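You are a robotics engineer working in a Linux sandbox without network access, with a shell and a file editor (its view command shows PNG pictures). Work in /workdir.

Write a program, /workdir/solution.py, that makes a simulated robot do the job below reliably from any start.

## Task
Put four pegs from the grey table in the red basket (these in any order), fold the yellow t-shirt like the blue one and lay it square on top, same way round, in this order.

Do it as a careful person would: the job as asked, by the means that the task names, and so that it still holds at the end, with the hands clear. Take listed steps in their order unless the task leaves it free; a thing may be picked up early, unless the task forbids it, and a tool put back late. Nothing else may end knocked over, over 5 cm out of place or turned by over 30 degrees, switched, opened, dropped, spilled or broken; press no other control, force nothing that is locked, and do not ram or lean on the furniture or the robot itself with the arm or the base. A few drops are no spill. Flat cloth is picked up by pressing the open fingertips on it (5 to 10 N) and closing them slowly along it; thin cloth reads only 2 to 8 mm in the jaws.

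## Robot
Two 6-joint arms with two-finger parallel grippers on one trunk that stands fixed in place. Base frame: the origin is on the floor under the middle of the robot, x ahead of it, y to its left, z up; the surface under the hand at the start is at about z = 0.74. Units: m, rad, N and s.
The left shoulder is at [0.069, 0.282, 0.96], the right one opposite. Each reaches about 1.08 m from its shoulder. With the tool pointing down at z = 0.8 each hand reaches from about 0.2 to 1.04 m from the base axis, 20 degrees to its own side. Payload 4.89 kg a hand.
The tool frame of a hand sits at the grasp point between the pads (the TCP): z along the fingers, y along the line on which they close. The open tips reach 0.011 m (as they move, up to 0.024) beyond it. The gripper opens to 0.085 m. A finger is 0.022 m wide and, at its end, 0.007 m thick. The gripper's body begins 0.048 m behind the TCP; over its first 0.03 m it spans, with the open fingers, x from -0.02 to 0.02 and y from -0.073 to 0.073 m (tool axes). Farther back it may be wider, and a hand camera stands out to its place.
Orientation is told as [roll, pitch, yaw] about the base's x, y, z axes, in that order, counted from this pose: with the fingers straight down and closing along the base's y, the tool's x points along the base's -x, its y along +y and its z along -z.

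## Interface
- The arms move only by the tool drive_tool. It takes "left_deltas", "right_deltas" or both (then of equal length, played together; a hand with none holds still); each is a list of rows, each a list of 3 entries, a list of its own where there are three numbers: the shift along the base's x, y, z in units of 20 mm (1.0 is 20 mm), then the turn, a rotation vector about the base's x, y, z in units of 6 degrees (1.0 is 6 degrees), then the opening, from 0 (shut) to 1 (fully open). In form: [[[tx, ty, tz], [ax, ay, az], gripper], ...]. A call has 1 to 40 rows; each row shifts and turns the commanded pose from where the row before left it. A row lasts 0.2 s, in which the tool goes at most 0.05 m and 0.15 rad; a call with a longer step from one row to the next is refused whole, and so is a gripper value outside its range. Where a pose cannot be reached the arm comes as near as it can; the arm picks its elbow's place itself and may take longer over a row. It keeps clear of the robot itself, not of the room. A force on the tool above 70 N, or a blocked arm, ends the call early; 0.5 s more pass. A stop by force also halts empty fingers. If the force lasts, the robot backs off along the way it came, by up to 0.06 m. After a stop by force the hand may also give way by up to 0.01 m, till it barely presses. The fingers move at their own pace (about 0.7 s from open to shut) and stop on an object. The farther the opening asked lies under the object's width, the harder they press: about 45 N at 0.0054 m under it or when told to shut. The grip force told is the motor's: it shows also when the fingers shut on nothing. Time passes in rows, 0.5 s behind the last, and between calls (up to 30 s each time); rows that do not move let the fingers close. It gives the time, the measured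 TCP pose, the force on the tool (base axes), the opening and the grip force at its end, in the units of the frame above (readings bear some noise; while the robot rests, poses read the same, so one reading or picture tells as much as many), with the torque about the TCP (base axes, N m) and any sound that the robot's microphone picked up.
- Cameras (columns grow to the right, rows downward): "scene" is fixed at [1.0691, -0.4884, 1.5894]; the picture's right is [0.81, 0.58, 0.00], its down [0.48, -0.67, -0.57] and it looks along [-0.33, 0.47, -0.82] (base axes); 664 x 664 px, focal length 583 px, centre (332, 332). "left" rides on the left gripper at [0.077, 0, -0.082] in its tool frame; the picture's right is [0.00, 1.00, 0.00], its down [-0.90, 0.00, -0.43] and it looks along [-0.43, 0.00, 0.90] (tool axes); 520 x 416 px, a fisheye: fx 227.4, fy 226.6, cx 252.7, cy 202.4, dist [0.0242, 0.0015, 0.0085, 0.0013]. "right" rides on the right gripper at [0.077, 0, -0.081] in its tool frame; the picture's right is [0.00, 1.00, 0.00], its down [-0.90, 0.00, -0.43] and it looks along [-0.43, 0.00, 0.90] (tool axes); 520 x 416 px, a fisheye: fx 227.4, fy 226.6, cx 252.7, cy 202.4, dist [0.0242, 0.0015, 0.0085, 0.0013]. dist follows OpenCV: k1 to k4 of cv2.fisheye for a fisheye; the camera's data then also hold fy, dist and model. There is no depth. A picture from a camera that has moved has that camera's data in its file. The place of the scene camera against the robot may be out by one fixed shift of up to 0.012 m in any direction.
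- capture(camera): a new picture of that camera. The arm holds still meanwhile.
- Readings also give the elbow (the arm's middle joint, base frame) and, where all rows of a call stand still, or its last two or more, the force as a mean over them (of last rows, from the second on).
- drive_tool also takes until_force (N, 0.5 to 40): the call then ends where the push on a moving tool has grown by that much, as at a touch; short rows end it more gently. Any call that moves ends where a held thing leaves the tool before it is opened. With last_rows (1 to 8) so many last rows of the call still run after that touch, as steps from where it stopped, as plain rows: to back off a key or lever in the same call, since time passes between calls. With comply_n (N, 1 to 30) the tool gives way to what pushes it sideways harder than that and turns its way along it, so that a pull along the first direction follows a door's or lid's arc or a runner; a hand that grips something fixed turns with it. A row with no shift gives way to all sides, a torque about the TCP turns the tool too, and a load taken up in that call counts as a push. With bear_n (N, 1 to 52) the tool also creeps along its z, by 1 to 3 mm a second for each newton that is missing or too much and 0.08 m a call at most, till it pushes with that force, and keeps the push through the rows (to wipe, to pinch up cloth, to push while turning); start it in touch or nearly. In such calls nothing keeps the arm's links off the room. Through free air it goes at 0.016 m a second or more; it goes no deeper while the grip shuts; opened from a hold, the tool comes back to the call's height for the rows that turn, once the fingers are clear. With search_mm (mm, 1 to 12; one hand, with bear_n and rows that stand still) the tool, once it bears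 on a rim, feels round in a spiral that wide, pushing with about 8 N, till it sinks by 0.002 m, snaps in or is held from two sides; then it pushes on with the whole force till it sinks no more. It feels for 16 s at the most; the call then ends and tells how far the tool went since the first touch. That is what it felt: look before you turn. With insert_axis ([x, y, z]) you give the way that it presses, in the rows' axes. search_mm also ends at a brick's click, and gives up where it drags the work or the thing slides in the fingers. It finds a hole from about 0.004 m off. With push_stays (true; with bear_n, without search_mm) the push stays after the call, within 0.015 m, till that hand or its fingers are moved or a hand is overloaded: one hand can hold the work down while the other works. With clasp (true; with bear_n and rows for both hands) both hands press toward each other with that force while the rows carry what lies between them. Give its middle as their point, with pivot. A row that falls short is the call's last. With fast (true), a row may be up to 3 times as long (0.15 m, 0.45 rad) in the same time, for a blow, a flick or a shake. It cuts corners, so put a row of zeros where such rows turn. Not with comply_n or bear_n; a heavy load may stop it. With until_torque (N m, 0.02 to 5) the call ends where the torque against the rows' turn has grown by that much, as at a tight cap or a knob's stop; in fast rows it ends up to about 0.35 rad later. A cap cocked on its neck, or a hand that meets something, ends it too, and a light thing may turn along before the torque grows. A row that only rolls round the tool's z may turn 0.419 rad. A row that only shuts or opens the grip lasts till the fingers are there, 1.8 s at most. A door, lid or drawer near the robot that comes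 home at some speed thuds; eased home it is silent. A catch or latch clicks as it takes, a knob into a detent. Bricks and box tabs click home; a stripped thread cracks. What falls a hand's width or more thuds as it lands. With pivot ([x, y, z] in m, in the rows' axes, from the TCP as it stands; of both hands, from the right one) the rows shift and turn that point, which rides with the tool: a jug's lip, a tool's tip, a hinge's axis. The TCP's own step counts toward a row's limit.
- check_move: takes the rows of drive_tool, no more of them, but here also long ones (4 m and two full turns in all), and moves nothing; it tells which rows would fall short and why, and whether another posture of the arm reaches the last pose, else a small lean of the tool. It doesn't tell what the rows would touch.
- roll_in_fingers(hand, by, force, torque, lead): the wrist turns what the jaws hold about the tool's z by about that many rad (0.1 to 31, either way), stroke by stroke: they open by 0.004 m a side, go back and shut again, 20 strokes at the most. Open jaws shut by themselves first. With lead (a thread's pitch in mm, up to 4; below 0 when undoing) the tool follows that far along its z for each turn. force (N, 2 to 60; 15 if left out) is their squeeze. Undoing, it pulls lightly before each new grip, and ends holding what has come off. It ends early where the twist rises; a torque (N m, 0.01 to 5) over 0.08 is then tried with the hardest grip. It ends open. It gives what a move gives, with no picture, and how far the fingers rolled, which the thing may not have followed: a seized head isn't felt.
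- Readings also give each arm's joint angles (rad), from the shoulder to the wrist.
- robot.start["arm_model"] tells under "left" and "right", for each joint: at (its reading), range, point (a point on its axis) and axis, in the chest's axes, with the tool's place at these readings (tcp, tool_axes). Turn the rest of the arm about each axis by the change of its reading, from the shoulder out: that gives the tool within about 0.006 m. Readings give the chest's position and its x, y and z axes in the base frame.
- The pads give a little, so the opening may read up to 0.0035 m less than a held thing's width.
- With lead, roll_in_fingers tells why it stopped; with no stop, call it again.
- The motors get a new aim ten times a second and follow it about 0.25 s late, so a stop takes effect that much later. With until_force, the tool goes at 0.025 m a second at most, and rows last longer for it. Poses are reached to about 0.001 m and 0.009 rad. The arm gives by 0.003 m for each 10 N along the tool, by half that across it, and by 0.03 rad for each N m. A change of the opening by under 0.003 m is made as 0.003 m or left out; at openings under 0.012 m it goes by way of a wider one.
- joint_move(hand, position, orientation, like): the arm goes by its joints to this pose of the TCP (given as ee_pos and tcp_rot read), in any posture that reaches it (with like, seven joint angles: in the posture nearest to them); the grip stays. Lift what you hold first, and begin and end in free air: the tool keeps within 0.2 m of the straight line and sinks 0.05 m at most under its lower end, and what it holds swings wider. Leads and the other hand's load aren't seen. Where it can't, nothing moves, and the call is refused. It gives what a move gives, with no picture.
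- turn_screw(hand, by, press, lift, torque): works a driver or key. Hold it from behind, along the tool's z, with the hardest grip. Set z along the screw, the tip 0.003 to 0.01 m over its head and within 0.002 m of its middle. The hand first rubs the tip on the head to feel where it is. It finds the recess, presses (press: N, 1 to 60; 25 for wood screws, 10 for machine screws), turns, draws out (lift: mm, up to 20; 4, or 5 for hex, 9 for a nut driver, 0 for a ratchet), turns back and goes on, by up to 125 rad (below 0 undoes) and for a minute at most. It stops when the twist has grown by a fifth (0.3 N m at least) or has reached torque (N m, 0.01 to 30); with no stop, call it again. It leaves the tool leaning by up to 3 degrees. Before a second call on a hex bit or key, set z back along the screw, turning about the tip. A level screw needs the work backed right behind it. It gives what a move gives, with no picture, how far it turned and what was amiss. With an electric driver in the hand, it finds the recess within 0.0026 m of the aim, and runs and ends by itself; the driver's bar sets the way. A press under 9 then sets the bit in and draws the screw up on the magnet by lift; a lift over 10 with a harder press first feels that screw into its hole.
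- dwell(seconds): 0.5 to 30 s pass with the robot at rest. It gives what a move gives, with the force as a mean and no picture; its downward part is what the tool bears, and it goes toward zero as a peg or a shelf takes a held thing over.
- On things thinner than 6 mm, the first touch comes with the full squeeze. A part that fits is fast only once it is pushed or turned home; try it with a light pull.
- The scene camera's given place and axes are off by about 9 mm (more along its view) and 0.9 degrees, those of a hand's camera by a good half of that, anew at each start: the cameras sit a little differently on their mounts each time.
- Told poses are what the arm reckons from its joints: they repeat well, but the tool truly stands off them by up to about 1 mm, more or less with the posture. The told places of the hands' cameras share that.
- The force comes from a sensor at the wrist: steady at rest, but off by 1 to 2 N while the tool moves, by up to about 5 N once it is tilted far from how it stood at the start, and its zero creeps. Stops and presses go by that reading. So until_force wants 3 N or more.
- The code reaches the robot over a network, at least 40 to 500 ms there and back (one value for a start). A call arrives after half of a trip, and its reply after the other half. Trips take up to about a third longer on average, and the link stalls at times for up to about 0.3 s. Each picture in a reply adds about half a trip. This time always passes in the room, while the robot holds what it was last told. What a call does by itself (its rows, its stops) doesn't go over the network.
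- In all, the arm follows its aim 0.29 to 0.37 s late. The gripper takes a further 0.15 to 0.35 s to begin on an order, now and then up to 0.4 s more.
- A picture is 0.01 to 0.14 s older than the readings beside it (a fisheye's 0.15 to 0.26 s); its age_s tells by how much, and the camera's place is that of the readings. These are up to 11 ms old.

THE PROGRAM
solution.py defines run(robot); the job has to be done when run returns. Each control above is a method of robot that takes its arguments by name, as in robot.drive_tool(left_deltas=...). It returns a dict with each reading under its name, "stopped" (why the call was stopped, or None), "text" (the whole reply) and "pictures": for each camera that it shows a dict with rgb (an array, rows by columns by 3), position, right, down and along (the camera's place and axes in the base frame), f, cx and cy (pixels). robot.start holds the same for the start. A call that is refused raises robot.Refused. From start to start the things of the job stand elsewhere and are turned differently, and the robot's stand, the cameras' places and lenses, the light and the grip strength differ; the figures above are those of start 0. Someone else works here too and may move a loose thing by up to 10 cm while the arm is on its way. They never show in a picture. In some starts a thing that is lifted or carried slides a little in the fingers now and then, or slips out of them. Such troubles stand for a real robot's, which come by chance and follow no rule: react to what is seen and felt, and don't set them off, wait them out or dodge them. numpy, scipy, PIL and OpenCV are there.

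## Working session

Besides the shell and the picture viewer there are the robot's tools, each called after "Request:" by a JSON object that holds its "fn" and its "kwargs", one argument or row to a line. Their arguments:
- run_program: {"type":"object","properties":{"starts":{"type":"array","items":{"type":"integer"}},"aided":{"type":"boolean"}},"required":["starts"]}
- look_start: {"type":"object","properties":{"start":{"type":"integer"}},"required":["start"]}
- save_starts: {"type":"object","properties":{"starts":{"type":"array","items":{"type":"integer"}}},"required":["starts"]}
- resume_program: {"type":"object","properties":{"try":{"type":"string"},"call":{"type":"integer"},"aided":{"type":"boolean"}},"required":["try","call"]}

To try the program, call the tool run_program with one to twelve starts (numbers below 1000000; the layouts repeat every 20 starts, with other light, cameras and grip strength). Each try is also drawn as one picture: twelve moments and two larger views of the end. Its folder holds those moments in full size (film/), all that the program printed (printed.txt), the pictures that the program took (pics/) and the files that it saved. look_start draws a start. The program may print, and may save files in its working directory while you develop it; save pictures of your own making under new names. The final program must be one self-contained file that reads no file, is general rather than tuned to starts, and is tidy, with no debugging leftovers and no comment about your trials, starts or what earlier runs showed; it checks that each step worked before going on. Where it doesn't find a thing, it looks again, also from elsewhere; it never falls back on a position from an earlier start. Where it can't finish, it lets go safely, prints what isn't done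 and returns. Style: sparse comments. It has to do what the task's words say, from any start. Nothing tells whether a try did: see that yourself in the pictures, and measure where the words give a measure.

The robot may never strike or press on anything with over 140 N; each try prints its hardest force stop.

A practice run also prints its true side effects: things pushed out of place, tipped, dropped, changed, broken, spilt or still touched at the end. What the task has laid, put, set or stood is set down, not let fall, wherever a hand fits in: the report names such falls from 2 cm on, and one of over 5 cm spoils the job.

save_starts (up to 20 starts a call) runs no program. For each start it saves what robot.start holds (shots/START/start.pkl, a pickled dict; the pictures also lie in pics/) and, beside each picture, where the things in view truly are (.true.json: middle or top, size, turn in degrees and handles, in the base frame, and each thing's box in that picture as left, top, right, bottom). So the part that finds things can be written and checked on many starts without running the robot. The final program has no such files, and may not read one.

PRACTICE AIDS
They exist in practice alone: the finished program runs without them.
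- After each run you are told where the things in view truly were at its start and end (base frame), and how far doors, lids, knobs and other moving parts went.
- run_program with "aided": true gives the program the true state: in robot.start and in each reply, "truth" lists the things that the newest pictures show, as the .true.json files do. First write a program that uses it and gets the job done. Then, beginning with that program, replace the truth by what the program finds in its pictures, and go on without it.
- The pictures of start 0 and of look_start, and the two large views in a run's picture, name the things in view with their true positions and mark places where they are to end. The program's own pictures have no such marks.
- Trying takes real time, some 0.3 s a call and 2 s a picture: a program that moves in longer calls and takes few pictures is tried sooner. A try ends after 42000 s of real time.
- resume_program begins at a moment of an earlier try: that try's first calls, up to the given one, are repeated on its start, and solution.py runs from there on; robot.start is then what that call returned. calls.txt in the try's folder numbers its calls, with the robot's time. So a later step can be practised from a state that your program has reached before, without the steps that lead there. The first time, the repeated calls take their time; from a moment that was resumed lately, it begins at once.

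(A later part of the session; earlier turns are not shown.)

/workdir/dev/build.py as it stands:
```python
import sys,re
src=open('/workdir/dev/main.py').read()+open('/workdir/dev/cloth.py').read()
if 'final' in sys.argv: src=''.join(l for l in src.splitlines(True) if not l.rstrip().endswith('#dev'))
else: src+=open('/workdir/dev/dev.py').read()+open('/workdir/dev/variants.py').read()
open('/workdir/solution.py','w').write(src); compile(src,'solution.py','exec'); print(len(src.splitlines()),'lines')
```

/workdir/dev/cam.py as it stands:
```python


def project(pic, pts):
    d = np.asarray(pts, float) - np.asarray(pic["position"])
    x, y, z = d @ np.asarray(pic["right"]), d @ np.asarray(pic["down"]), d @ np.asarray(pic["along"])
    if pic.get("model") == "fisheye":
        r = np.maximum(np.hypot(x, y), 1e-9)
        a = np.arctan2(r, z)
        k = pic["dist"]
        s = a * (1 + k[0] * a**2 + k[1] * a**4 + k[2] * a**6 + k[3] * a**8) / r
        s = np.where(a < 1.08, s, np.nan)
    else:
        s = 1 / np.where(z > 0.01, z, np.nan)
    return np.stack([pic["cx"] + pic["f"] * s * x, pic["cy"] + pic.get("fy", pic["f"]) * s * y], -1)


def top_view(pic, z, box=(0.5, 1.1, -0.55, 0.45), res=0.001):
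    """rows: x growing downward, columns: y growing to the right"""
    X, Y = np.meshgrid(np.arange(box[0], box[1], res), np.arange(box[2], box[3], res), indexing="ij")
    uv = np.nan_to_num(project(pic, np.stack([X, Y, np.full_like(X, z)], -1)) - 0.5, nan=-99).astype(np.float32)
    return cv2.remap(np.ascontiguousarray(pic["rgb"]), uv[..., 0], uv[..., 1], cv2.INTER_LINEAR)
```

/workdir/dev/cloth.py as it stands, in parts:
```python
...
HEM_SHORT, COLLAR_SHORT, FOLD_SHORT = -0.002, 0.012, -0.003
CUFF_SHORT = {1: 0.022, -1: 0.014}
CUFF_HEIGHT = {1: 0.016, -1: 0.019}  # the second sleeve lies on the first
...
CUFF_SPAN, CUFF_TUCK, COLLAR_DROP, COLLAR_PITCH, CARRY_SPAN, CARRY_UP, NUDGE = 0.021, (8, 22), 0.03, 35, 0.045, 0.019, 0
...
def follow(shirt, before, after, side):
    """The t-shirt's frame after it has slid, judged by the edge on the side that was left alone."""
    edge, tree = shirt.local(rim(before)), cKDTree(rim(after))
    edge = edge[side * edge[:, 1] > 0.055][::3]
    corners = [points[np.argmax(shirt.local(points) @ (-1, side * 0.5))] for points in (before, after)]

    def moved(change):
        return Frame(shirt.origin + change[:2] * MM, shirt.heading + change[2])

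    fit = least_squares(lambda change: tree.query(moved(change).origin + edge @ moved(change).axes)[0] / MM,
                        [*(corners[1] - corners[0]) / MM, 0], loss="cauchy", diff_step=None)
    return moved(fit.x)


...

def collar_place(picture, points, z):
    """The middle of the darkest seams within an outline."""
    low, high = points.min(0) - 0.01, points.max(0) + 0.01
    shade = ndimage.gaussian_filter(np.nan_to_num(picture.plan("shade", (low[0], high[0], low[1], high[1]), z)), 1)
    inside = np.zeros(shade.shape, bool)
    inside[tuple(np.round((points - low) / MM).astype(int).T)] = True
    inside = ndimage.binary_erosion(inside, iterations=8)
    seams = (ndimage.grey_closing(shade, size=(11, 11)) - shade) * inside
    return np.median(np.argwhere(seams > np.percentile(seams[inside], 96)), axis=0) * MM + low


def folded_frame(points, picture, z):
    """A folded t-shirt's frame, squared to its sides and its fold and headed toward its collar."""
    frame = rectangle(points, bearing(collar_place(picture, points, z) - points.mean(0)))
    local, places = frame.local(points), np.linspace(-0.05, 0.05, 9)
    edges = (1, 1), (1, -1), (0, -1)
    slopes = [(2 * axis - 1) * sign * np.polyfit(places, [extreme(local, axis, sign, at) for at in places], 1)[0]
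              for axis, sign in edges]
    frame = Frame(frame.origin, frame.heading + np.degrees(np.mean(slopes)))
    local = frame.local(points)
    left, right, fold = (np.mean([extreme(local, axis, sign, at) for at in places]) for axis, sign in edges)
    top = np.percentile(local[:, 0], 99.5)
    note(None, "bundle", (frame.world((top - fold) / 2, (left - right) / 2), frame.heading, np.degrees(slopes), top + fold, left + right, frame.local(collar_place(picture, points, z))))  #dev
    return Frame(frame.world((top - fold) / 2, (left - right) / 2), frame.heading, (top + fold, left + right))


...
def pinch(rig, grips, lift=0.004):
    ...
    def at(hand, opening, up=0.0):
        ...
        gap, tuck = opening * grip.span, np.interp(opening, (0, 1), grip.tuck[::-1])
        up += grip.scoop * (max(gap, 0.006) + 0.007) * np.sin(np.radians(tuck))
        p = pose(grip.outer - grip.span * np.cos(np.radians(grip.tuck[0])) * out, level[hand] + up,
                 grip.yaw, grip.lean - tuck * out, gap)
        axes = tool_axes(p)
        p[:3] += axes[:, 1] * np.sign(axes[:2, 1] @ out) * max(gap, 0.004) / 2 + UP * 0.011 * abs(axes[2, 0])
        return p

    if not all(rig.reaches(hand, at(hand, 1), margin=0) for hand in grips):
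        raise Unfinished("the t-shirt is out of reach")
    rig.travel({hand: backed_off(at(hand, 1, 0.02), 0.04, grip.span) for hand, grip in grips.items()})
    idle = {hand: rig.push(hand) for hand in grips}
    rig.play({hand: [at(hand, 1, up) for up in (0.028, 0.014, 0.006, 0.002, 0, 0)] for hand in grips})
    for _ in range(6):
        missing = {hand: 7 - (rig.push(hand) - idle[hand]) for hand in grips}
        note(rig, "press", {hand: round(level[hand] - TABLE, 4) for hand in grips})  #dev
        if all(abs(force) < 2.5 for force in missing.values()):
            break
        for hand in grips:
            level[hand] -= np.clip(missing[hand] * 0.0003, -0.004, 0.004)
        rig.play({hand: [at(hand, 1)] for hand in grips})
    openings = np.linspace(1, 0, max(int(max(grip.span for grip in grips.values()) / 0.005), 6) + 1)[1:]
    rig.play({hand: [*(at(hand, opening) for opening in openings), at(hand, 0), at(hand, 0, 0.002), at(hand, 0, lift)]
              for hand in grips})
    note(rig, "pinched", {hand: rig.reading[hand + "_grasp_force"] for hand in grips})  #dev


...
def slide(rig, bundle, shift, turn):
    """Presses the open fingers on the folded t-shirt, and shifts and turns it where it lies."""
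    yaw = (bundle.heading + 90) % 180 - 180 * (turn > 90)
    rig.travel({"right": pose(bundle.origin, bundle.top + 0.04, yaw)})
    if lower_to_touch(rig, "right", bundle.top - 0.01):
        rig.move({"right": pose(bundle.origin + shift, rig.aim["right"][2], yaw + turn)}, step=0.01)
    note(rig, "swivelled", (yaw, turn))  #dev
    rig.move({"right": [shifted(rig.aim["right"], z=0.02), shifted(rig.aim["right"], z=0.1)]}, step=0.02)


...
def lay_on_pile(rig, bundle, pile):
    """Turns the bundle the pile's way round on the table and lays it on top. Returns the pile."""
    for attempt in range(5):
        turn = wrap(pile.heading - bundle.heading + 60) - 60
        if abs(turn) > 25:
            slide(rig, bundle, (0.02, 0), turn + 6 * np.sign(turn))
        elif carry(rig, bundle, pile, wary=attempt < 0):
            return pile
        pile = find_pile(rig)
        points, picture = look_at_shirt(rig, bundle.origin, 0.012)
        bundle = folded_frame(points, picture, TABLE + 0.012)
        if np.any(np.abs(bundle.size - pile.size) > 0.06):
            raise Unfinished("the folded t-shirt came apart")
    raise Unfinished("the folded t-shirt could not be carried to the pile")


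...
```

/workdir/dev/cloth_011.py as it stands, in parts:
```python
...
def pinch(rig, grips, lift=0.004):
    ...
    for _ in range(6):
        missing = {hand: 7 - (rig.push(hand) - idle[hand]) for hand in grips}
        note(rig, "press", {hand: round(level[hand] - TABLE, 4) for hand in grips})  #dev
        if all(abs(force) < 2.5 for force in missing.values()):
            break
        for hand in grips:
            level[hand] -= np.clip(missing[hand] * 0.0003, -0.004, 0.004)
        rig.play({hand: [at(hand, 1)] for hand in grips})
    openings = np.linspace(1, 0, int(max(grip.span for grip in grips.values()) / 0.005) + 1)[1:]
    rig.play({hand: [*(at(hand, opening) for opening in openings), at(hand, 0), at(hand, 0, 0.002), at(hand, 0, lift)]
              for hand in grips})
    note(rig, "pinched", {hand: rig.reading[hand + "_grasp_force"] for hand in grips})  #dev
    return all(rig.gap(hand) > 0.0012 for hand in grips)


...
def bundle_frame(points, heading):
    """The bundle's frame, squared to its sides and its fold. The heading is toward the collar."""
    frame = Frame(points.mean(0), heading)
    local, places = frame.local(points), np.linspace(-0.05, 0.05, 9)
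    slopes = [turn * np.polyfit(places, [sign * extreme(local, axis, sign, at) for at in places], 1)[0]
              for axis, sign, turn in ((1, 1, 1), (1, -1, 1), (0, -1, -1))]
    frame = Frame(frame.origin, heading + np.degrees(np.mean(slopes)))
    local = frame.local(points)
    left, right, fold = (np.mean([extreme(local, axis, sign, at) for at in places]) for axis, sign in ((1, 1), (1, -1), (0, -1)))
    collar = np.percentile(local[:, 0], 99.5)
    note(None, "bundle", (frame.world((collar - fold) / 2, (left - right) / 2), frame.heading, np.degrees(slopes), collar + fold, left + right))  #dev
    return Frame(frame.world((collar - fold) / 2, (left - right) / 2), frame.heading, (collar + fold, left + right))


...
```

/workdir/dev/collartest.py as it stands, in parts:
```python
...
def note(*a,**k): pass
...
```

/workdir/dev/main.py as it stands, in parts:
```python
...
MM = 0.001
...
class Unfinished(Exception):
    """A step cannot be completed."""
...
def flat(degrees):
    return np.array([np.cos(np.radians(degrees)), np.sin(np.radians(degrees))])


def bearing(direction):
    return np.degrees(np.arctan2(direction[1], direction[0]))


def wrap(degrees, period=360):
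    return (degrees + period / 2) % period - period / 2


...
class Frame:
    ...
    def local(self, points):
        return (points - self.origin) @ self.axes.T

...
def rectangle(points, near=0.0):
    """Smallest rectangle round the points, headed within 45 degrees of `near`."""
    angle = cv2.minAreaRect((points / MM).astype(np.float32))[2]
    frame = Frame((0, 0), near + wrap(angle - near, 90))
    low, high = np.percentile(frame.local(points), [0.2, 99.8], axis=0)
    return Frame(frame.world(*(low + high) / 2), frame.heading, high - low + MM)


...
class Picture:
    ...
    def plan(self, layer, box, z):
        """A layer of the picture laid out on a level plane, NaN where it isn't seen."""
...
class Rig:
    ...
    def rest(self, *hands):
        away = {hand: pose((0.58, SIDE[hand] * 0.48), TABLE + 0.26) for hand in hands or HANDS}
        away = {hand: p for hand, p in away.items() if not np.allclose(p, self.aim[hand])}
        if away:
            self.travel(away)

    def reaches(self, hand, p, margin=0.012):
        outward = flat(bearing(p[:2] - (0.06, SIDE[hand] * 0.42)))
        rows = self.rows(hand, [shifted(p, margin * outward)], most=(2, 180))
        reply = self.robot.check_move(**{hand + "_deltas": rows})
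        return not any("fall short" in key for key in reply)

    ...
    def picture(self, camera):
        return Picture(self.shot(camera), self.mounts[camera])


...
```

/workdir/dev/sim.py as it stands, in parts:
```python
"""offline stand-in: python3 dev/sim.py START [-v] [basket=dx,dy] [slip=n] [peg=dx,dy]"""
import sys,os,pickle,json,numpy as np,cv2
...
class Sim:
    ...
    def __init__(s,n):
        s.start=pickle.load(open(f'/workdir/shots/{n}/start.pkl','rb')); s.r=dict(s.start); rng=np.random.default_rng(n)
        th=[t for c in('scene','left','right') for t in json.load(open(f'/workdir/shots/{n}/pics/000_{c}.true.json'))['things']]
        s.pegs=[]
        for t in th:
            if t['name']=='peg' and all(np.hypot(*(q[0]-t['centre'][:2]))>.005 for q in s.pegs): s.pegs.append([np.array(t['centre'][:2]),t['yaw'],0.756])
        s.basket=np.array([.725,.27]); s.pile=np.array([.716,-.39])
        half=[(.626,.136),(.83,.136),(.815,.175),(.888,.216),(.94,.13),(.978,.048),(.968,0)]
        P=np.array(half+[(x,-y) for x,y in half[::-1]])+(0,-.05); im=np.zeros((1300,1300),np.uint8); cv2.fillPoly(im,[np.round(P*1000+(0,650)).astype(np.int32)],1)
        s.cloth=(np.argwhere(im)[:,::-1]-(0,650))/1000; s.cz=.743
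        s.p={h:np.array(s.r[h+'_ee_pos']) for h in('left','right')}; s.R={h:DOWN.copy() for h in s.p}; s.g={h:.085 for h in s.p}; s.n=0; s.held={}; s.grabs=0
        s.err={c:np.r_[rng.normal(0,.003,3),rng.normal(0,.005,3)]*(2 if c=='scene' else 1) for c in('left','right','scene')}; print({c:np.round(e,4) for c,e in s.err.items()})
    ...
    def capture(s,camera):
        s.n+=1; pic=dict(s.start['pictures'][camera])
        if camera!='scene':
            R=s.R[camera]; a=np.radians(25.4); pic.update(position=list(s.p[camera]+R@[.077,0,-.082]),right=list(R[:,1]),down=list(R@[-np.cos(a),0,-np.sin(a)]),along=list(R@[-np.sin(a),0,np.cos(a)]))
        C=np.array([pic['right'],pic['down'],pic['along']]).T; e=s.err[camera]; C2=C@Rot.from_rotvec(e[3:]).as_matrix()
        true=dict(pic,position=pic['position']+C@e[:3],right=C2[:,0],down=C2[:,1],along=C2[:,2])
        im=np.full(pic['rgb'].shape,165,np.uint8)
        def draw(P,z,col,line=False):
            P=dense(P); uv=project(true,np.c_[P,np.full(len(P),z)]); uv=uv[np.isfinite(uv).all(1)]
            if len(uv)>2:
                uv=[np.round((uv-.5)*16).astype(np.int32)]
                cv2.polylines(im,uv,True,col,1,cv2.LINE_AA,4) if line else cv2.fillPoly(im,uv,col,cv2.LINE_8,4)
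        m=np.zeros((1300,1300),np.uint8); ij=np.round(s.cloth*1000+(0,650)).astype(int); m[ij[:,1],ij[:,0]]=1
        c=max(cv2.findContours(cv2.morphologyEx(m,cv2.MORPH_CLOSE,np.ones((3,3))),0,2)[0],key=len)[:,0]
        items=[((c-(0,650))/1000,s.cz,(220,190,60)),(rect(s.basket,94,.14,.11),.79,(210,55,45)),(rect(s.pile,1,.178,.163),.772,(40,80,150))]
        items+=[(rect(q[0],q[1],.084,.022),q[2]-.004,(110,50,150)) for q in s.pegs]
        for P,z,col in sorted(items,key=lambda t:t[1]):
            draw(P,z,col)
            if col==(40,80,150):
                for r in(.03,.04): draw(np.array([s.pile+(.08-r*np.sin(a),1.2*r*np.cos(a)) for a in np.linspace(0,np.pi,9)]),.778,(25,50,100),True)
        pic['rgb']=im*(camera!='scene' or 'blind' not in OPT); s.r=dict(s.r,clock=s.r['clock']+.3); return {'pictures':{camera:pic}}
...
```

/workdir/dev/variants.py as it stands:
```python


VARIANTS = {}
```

```bash
cd /workdir && python3 - <<'E'
s=open('dev/cloth.py').read()
old=s[s.index('def collar_place'):s.index('def folded_frame')]
s=s.replace(old,'''def toward_collar(points, picture, z):
    """The rectangle round a folded t-shirt, headed toward the edge with the most seams near its middle."""
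    low, high = points.min(0) - 0.01, points.max(0) + 0.01
    shade = ndimage.gaussian_filter(np.nan_to_num(picture.plan("shade", (low[0], high[0], low[1], high[1]), z)), 1)
    inside = np.zeros(shade.shape, bool)
    inside[tuple(np.round((points - low) / MM).astype(int).T)] = True
    inside = ndimage.binary_erosion(inside, iterations=6)
    dips = (ndimage.grey_closing(shade, size=(7, 7)) - shade) * inside
    seams = np.argwhere(dips > np.percentile(dips[inside], 90)) * MM + low

    def seams_at_front(frame):
        u, v = frame.local(seams).T
        return np.sum((u > frame.size[0] / 2 - 0.046) & (np.abs(v) < 0.045))

    first = rectangle(points).heading
    note(None, "seams", [seams_at_front(rectangle(points, first + turn)) for turn in range(0, 360, 90)])  #dev
    return max((rectangle(points, first + turn) for turn in range(0, 360, 90)), key=seams_at_front)


''')
s=s.replace("frame = rectangle(points, bearing(collar_place(picture, points, z) - points.mean(0)))","frame = toward_collar(points, picture, z)")
s=s.replace(", left + right, frame.local(collar_place(picture, points, z))))  #dev",", left + right))  #dev")
s=s.replace(', loss="cauchy", diff_step=None)',', loss="cauchy")')
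s=s.replace('''    if not all(rig.reaches(hand, at(hand, 1), margin=0) for hand in grips):
        raise Unfinished("the t-shirt is out of reach")
''','''    for hand, grip in grips.items():
        for more in (0, 5, 10, 15):
            grips[hand] = grip._replace(lean=grip.lean + more * flat(grip.yaw))
            if rig.reaches(hand, at(hand, 1), margin=0):
                break
            note(rig, "odd LEANING MORE", hand)  #dev
        else:
            raise Unfinished("the t-shirt is out of reach")
''')
open('dev/cloth.py','w').write(s)
m=open('dev/sim.py').read()
m=m.replace("s.cz=.743\n","s.cz=.743; rr=np.linalg.norm(s.cloth-(.985,-.05),axis=1); s.neck=np.flatnonzero((abs(rr-.03)<.0012)|(abs(rr-.04)<.0012))\n")
m=m.replace("            if col==(40,80,150):","""            if col==(220,190,60):
                for u in project(true,np.c_[s.cloth[s.neck],np.full(len(s.neck),z)]):
                    if np.isfinite(u).all() and 0<u[0]<im.shape[1]-1 and 0<u[1]<im.shape[0]-1: im[int(u[1]),int(u[0])]=(150,130,40)
            if col==(40,80,150):""")
open('dev/sim.py','w').write(m)
E
python3 dev/build.py && python3 dev/sim.py 100 variant=1 | tail -12; grep -v -E "press|touch|peg|picked" /tmp/start1/log.txt | cut -c1-200 | tail -22
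```

```text
1046 lines
  cloth [(array([0.873, 0.139, 0.744]), array([ 0.871, -0.053,  0.756]))]
  cloth [(array([ 0.642, -0.158,  0.742]), array([ 0.643, -0.104,  0.756]))]
  cloth [(array([ 0.873, -0.241,  0.744]), array([ 0.874, -0.043,  0.759]))]
!! call 131 t=253.9 n=6 reach L0.815 R0.784 clear 0.091 ('fing', 'fing') low 0.046 ('left', 'cam') at [0.971 0.004 0.745] [ 0.97  -0.103  0.745]
!! call 132 t=256.4 n=9 reach L0.813 R0.781 clear 0.077 ('fing', 'fing') low 0.047 ('left', 'cam') at [ 0.958 -0.003  0.75 ] [ 0.957 -0.096  0.75 ]
  cloth [(array([ 0.958, -0.003,  0.746]), array([ 0.657, -0.001,  0.77 ])), (array([ 0.957, -0.096,  0.746]), array([ 0.657, -0.094,  0.77 ]))]
!! call 139 t=277.1 n=29 reach L0.672 R0.649 clear 0.008 ('cam', 'w3') low 0.101 ('right', 'link') at [0.711 0.097 0.98 ] [ 0.704 -0.05   0.78 ]
!! call 140 t=281.2 n=17 reach L0.672 R0.634 clear 0.013 ('cam', 'w3') low 0.060 ('right', 'link') at [0.711 0.097 0.98 ] [ 0.704 -0.05   0.739]
!! call 142 t=289.2 n=6 reach L0.672 R0.661 clear 0.009 ('cam', 'w3') low 0.070 ('right', 'link') at [0.711 0.097 0.98 ] [ 0.724 -0.05   0.839]
!! call 143 t=293.1 n=16 reach L0.672 R0.666 clear 0.009 ('cam', 'w3') low 0.181 ('right', 'link') at [0.58 0.48 1.  ] [ 0.58 -0.48  1.  ]
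  cloth [(array([0.675, 0.002, 0.752]), array([ 0.657, -0.343,  0.8  ])), (array([ 0.666, -0.093,  0.75 ]), array([ 0.659, -0.439,  0.8  ]))]
clock 348.4 calls 168
[ 5] side: (-1, ([ 0.8061, -0.0518]), -0.6521, -0.1818, 0.1722, [0.137, 0.136, 0.136, 0.181, 0.206, 0.166]) | 
[ 5] pinched: {'left': 0.2, 'right': 0.2} | 226.7 l[ 0.642 -0.1582 0.7463] g0.0040 F6.0 r[ 0.8725 -0.2408 0.7481] g0.0040 F6.0
[ 5] turned: | 229.6 l[ 0.6426 -0.105 0.756 ] g0.0040 F6.0 r[ 0.8747 -0.0556 0.785 ] g0.0040 F0.0
[ 6] side: (-1, ([ 0.8006, -0.0498]), -0.6546, -0.1815, 0.1823, [0.073, 0.073, 0.073, 0.073, 0.073, 0.073]) | 
[ 6] half: (([ 0.7908, -0.0486]), -0.3675, 0.6190, 0.9837, [(0.074, 0.073), (0.072, 0.074), (0.074, 0.074), (0.074, 0.075), (0.075, 0.074)]) | 244.4 l[0.8024 0.0531 0.98 ] g0.0850 F0.0 r[ 0.8024 -0.23
[ 6] pinched: {'left': 0.2, 'right': 0.2} | 256.4 l[ 0.958 -0.0031 0.7503] g0.0040 F6.0 r[ 0.9569 -0.0961 0.7503] g0.0040 F6.0
[ 6] turned: | 260.3 l[ 0.6575 -0.0012 0.77 ] g0.0040 F0.0 r[ 0.6573 -0.0942 0.77 ] g0.0040 F0.0
[ 6] seams: [4, 11, 1232, 9] | 
[ 6] bundle: (([ 0.7041, -0.0502]), 179.9480, ([-0.6112, -0.0764, 0.5316]), 0.1856, 0.1477) | 
[ 6] swivelled: (89.9480, -184.8668) | 287.3 l[0.7112 0.0969 0.98 ] g0.0850 F0.0 r[ 0.7241 -0.0502 0.7388] g0.0850 F6.0
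[ 7] blue: (([ 0.7163, -0.39 ]), ([ 0.7163, -0.39 ]), 0.9548, ([0.1796, 0.1642]), ([0.1793, 0.1647]), 0.7720) | 299.5 l[0.58 0.48 1. ] g0.0850 F0.0 r[ 0.786 -0.438 0.98 ] g0.0850 F0.0
[ 7] seams: [1954, 4, 0, 0] | 
[ 7] bundle: (([ 0.716, -0.39 ]), 1.0811, ([ 0.0526, 0.3975, -0.0243]), 0.1775, 0.1631) | 
[ 7] seams: [1247, 13, 2, 7] | 
[ 7] bundle: (([ 0.7246, -0.0502]), -5.1473, ([ 0.1519, -0.5526, 0.1495]), 0.1852, 0.1483) | 
[ 7] pinched: {'left': 0.2, 'right': 0.2} | 317.7 l[0.6747 0.0021 0.764 ] g0.0040 F0.0 r[ 0.6661 -0.093 0.7617] g0.0040 F0.0
[ 7] hanging: | 323.2 l[ 0.8139 -0.3405 0.951 ] g0.0040 F0.0 r[ 0.8157 -0.436 0.951 ] g0.0040 F0.0
[ 7] in place: ('blue', 12972, 0) | 
[ 7] laid: | 326.8 l[ 0.6578 -0.3434 0.8 ] g0.0040 F0.0 r[ 0.6596 -0.4389 0.8 ] g0.0040 F0.0
[ 8] seams: [1228, 2, 12, 9] | 
[ 8] bundle: (([ 0.7122, -0.3899]), 0.9145, ([ 0.2222, -0.6533, 0.6096]), 0.1807, 0.1472) | 
[ 8] RESULT: (([ 0.006 , -0.0078, 0.0003, -0.0072]), ([-0.0039, 0.0002]), ([0.1808, 0.1473]), -0.1665, 0.9788) | 339.6 l[0.58 0.48 1. ] g0.0850 F0.0 r[ 0.786 -0.39 1.02 ] g0.0850 F0.0
```

```bash
cd /workdir && python3 - <<'E'
s=open('dev/cloth.py').read()
s=s.replace('''    yaw = (bundle.heading + 90) % 180 - 180 * (turn > 90)
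''','''    yaw = wrap(bundle.heading + 90 + turn / 2, 180) - turn / 2
    rig.rest("left")
''')
s=s.replace("wrap(pile.heading - bundle.heading + 60) - 60","wrap(pile.heading - bundle.heading + 20) - 20")
s=s.replace("max(int(max(grip.span for grip in grips.values()) / 0.005), 6) + 1)","int(max(grip.span for grip in grips.values()) / 0.005) + 1)")
open('dev/cloth.py','w').write(s)
open('dev/variants.py','w').write('''

VARIANTS = {
 84: dict(CUFF_SHORT={1: 0.022, -1: 0.022}, CUFF_HEIGHT={1: 0.016, -1: 0.022}),
 85: dict(CUFF_SHORT={1: 0.018, -1: 0.008}, CUFF_HEIGHT={1: 0.016, -1: 0.022}),
 86: dict(CUFF_SPAN=0.018, COLLAR_SHORT=0.008),
 87: dict(CARRY_SPAN=0.038, FOLD_SHORT=-0.005, COLLAR_DROP=0.025),
 88: dict(NUDGE=1, COLLAR_SHORT=0.008),
 89: dict(NUDGE=1, CARRY_SPAN=0.038, FOLD_SHORT=0.008),
}
''')
E
python3 dev/build.py; for s in 80 84 85 86 87 88 89; do (python3 dev/sim.py $((100+s%20)) variant=$s 2>&1 | grep -v -E "grab|peg left|cloth \[|'left': array" | cut -c1-170 > /tmp/sim$s.txt; grep -E "odd|RESULT" /tmp/start$s/log.txt | cut -c1-150 >> /tmp/sim$s.txt) & done; wait; tail -n 8 /tmp/sim8?.txt
```

```text
1054 lines
==> /tmp/sim80.txt <==
[ 12] odd: {'stopped': 'touch'} | 72.5 l[0.9072 0.2218 0.7397] g0.0360 F6.0 r[ 0.58 -0.48 1. ] g0.0850 F0.0
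[ 12] odd: {'stopped': 'touch'} | 85.5 l[0.7093 0.2688 0.7477] g0.0210 F6.0 r[ 0.58 -0.48 1. ] g0.0850 F0.0
[ 13] odd: {'stopped': 'touch'} | 104.5 l[0.58 0.48 1. ] g0.0850 F0.0 r[ 0.9464 -0.2968 0.7397] g0.0360 F6.0
[ 14] odd: {'stopped': 'touch'} | 119.3 l[0.58 0.48 1. ] g0.0850 F0.0 r[0.7372 0.2709 0.7477] g0.0210 F6.0
[ 16] odd: {'stopped': 'touch'} | 139.5 l[0.58 0.48 1. ] g0.0850 F0.0 r[ 0.8967 -0.4273 0.7397] g0.0360 F6.0
[ 17] odd: {'stopped': 'touch'} | 154.9 l[0.58 0.48 1. ] g0.0850 F0.0 r[0.7133 0.2691 0.7477] g0.0210 F6.0
[ 30] odd: {'stopped': 'touch'} | 284.9 l[0.58 0.48 1. ] g0.0850 F0.0 r[ 0.7041 -0.0502 0.7388] g0.0850 F6.0
[ 34] RESULT: (([ 0.006 , -0.0078, 0.0003, -0.0072]), ([-0.0039, 0.0002]), ([0.1808, 0.1473]), -0.1665, 0.9788) | 343.3 l[0.58 0.48 1. ] g0.0850 F0.0 

==> /tmp/sim84.txt <==
[ 12] odd: {'stopped': 'touch'} | 73.3 l[0.8765 0.2057 0.7397] g0.0360 F6.0 r[ 0.58 -0.48 1. ] g0.0850 F0.0
[ 12] odd: {'stopped': 'touch'} | 86.7 l[0.7093 0.2688 0.7477] g0.0210 F6.0 r[ 0.58 -0.48 1. ] g0.0850 F0.0
[ 15] odd: {'stopped': 'touch'} | 105.7 l[0.58 0.48 1. ] g0.0850 F0.0 r[ 0.981 -0.3462 0.7397] g0.0360 F6.0
[ 16] odd: {'stopped': 'touch'} | 120.7 l[0.58 0.48 1. ] g0.0850 F0.0 r[0.7372 0.2707 0.7477] g0.0210 F6.0
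[ 17] odd: {'stopped': 'touch'} | 140.9 l[0.58 0.48 1. ] g0.0850 F0.0 r[ 0.9688 -0.4238 0.7397] g0.0360 F6.0
[ 18] odd: {'stopped': 'touch'} | 156.5 l[0.58 0.48 1. ] g0.0850 F0.0 r[0.7132 0.269 0.7477] g0.0210 F6.0
[ 31] odd: {'stopped': 'touch'} | 295.1 l[0.58 0.48 1. ] g0.0850 F0.0 r[ 0.7036 -0.0501 0.7388] g0.0850 F6.0
[ 34] RESULT: (([ 0.0061, -0.0072, 0.0005, -0.0075]), ([-0.004, -0. ]), ([0.1815, 0.1481]), -0.1254, 0.9790) | 353.3 l[0.58 0.48 1. ] g0.0850 F0.0 r[ 

==> /tmp/sim85.txt <==
[ 8] odd: {'stopped': 'touch'} | 70.9 l[0.7493 0.1588 0.7397] g0.0360 F6.0 r[ 0.58 -0.48 1. ] g0.0850 F0.0
[ 9] odd: {'stopped': 'touch'} | 84.3 l[0.7091 0.2687 0.7477] g0.0210 F6.0 r[ 0.58 -0.48 1. ] g0.0850 F0.0
[ 10] odd: {'stopped': 'touch'} | 101.5 l[0.58 0.48 1. ] g0.0850 F0.0 r[ 0.7638 -0.2458 0.7397] g0.0360 F6.0
[ 11] odd: {'stopped': 'touch'} | 115.7 l[0.58 0.48 1. ] g0.0850 F0.0 r[0.7371 0.2707 0.7477] g0.0210 F6.0
[ 13] odd: {'stopped': 'touch'} | 134.3 l[0.58 0.48 1. ] g0.0850 F0.0 r[ 0.9011 -0.4062 0.7397] g0.0360 F6.0
[ 14] odd: {'stopped': 'touch'} | 149.7 l[0.58 0.48 1. ] g0.0850 F0.0 r[0.7131 0.269 0.7477] g0.0210 F6.0
[ 26] odd: {'stopped': 'touch'} | 279.7 l[0.58 0.48 1. ] g0.0850 F0.0 r[ 0.7038 -0.0505 0.7388] g0.0850 F6.0
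[ 31] RESULT: (([ 0.0063, -0.007 , -0.0001, -0.0074]), ([-0.004, -0. ]), ([0.1811, 0.1479]), -0.0387, 0.9791) | 338.1 l[0.58 0.48 1. ] g0.0850 F0.0 r[

==> /tmp/sim86.txt <==
[ 13] odd: {'stopped': 'touch'} | 71.5 l[0.8961 0.2204 0.7397] g0.0360 F6.0 r[ 0.58 -0.48 1. ] g0.0850 F0.0
[ 13] odd: {'stopped': 'touch'} | 84.1 l[0.7091 0.2687 0.7477] g0.0210 F6.0 r[ 0.58 -0.48 1. ] g0.0850 F0.0
[ 16] odd: {'stopped': 'touch'} | 103.1 l[0.58 0.48 1. ] g0.0850 F0.0 r[ 0.9475 -0.3096 0.7397] g0.0360 F6.0
[ 16] odd: {'stopped': 'touch'} | 117.9 l[0.58 0.48 1. ] g0.0850 F0.0 r[0.737 0.2707 0.7477] g0.0210 F6.0
[ 18] odd: {'stopped': 'touch'} | 138.3 l[0.58 0.48 1. ] g0.0850 F0.0 r[ 0.9808 -0.4129 0.7397] g0.0360 F6.0
[ 18] odd: {'stopped': 'touch'} | 153.7 l[0.58 0.48 1. ] g0.0850 F0.0 r[0.7131 0.2689 0.7477] g0.0210 F6.0
[ 30] odd: {'stopped': 'touch'} | 283.9 l[0.58 0.48 1. ] g0.0850 F0.0 r[ 0.701 -0.0517 0.7388] g0.0850 F6.0
[ 34] RESULT: (([ 0.0075, -0.0079, 0.0013, -0.0072]), ([-0.004 , 0.0001]), ([0.1833, 0.1473]), -0.0715, 0.9779) | 342.3 l[0.58 0.48 1. ] g0.0850 F0.0 

==> /tmp/sim87.txt <==
[ 11] odd: {'stopped': 'touch'} | 74.3 l[0.9545 0.2159 0.7397] g0.0360 F6.0 r[ 0.58 -0.48 1. ] g0.0850 F0.0
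[ 12] odd: {'stopped': 'touch'} | 87.9 l[0.7091 0.269 0.7476] g0.0210 F6.0 r[ 0.58 -0.48 1. ] g0.0850 F0.0
[ 14] odd: {'stopped': 'touch'} | 106.5 l[0.58 0.48 1. ] g0.0850 F0.0 r[ 0.7654 -0.2225 0.7397] g0.0360 F6.0
[ 15] odd: {'stopped': 'touch'} | 120.7 l[0.58 0.48 1. ] g0.0850 F0.0 r[0.737 0.2709 0.7476] g0.0210 F6.0
[ 16] odd: {'stopped': 'touch'} | 139.5 l[0.58 0.48 1. ] g0.0850 F0.0 r[ 0.9509 -0.4205 0.7397] g0.0360 F6.0
[ 17] odd: {'stopped': 'touch'} | 154.9 l[0.58 0.48 1. ] g0.0850 F0.0 r[0.7131 0.2692 0.7476] g0.0210 F6.0
[ 29] odd: {'stopped': 'touch'} | 284.9 l[0.58 0.48 1. ] g0.0850 F0.0 r[ 0.7045 -0.0515 0.7388] g0.0850 F6.0
[ 34] RESULT: (([ 0.0084, -0.0081, -0.0016, -0.0082]), ([-0.006 , -0.0002]), ([0.1812, 0.1458]), 0.0028, 0.9762) | 343.1 l[0.58 0.48 1. ] g0.0850 F0.0

==> /tmp/sim88.txt <==
[ 11] odd: {'stopped': 'touch'} | 105.3 l[0.58 0.48 1. ] g0.0850 F0.0 r[ 0.9608 -0.3341 0.7397] g0.0360 F6.0
[ 12] odd: {'stopped': 'touch'} | 120.3 l[0.58 0.48 1. ] g0.0850 F0.0 r[0.7372 0.2708 0.7478] g0.0210 F6.0
[ 14] odd: {'stopped': 'touch'} | 140.5 l[0.58 0.48 1. ] g0.0850 F0.0 r[ 0.9449 -0.3839 0.7397] g0.0360 F6.0
[ 14] odd: {'stopped': 'touch'} | 155.7 l[0.58 0.48 1. ] g0.0850 F0.0 r[0.7132 0.2691 0.7478] g0.0210 F6.0
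[ 25] odd: {'stopped': 'touch'} | 285.3 l[0.58 0.48 1. ] g0.0850 F0.0 r[ 0.702 -0.0511 0.7388] g0.0850 F6.0
[ 30] RESULT: (([ 0.0073, -0.0074, 0.0004, -0.0068]), ([-0.0046, 0. ]), ([0.1824, 0.1481]), -0.0536, 0.9761) | 343.5 l[0.58 0.48 1. ] g0.0850 F0.0 r[ 
[ 30] odd: {'stopped': 'touch'} | 351.6 l[0.58 0.48 1. ] g0.0850 F0.0 r[ 0.7111 -0.3899 0.7796] g0.0850 F0.0
[ 31] RESULT: (([-0.0028, -0.0065, 0.0103, -0.0078]), ([ 0.0053, -0.0007]), ([0.1827, 0.1484]), -0.1154, 0.9776) | 358.1 l[0.58 0.48 1. ] g0.0850 F0.0

==> /tmp/sim89.txt <==
[ 13] odd: {'stopped': 'touch'} | 104.7 l[0.58 0.48 1. ] g0.0850 F0.0 r[ 0.8978 -0.3098 0.7397] g0.0360 F6.0
[ 13] odd: {'stopped': 'touch'} | 119.5 l[0.58 0.48 1. ] g0.0850 F0.0 r[0.7371 0.2705 0.7476] g0.0210 F6.0
[ 14] odd: {'stopped': 'touch'} | 139.7 l[0.58 0.48 1. ] g0.0850 F0.0 r[ 0.908 -0.4454 0.7397] g0.0360 F6.0
[ 15] odd: {'stopped': 'touch'} | 155.3 l[0.58 0.48 1. ] g0.0850 F0.0 r[0.7132 0.2688 0.7476] g0.0210 F6.0
[ 28] odd: {'stopped': 'touch'} | 285.3 l[0.58 0.48 1. ] g0.0850 F0.0 r[ 0.7043 -0.0508 0.7388] g0.0850 F6.0
[ 32] RESULT: (([-0.0048, -0.0075, 0.0106, -0.0074]), ([0.0067, 0.0001]), ([0.181, 0.147]), -0.4515, 0.9783) | 343.3 l[0.58 0.48 1. ] g0.0850 F0.0 r[ 
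[ 32] odd: {'stopped': 'touch'} | 351.4 l[0.58 0.48 1. ] g0.0850 F0.0 r[ 0.7224 -0.3897 0.7776] g0.0850 F0.0
[ 33] RESULT: (([ 0.0093, -0.0076, -0.0033, -0.0073]), ([-0.0072, -0.0001]), ([0.1808, 0.1468]), 0.4484, 0.9766) | 358.1 l[0.58 0.48 1. ] g0.0850 F0.0
```

```bash
cd /workdir && grep -E "!!|Trace|Error|Not done|clock" /tmp/sim8?.txt | cut -c1-150
```

```text
/tmp/sim80.txt:!! call 131 t=253.9 n=6 reach L0.815 R0.784 clear 0.091 ('fing', 'fing') low 0.046 ('left', 'cam') at [0.971 0.004 0.745] [ 0.97  -0.10
/tmp/sim80.txt:!! call 132 t=256.4 n=9 reach L0.813 R0.781 clear 0.077 ('fing', 'fing') low 0.047 ('left', 'cam') at [ 0.958 -0.003  0.75 ] [ 0.957 -0
/tmp/sim80.txt:clock 352.1 calls 169
/tmp/sim84.txt:!! call 139 t=264.1 n=6 reach L0.815 R0.782 clear 0.092 ('fing', 'fing') low 0.046 ('left', 'cam') at [0.971 0.003 0.745] [ 0.969 -0.10
/tmp/sim84.txt:!! call 140 t=266.6 n=9 reach L0.813 R0.779 clear 0.078 ('fing', 'fing') low 0.047 ('left', 'cam') at [ 0.958 -0.004  0.75 ] [ 0.956 -0
/tmp/sim84.txt:clock 362.1 calls 177
/tmp/sim85.txt:!! call 125 t=248.7 n=6 reach L0.815 R0.784 clear 0.091 ('fing', 'fing') low 0.046 ('left', 'cam') at [0.971 0.003 0.745] [ 0.97  -0.10
/tmp/sim85.txt:!! call 126 t=251.2 n=9 reach L0.813 R0.781 clear 0.077 ('fing', 'fing') low 0.047 ('right', 'cam') at [ 0.958 -0.004  0.75 ] [ 0.957 -
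/tmp/sim85.txt:clock 346.9 calls 163
/tmp/sim86.txt:!! call 129 t=252.9 n=6 reach L0.813 R0.786 clear 0.091 ('fing', 'fing') low 0.046 ('left', 'cam') at [0.97  0.006 0.745] [ 0.97  -0.10
/tmp/sim86.txt:clock 351.1 calls 167
/tmp/sim87.txt:!! call 131 t=253.9 n=6 reach L0.813 R0.787 clear 0.089 ('fing', 'fing') low 0.046 ('left', 'cam') at [0.97  0.006 0.745] [ 0.971 -0.1 
/tmp/sim87.txt:clock 351.9 calls 169
/tmp/sim88.txt:!! call 133 t=254.5 n=6 reach L0.816 R0.783 clear 0.091 ('fing', 'fing') low 0.046 ('left', 'cam') at [0.972 0.003 0.745] [ 0.969 -0.10
/tmp/sim88.txt:!! call 134 t=257.0 n=9 reach L0.814 R0.781 clear 0.077 ('fing', 'fing') low 0.047 ('left', 'cam') at [ 0.959 -0.004  0.75 ] [ 0.956 -0
/tmp/sim88.txt:clock 366.9 calls 177
/tmp/sim89.txt:!! call 129 t=254.3 n=6 reach L0.816 R0.784 clear 0.091 ('fing', 'fing') low 0.046 ('left', 'cam') at [0.972 0.004 0.745] [ 0.97  -0.10
/tmp/sim89.txt:!! call 130 t=256.8 n=9 reach L0.813 R0.782 clear 0.077 ('fing', 'fing') low 0.047 ('right', 'cam') at [ 0.959 -0.003  0.75 ] [ 0.957 -
/tmp/sim89.txt:clock 366.9 calls 173
```

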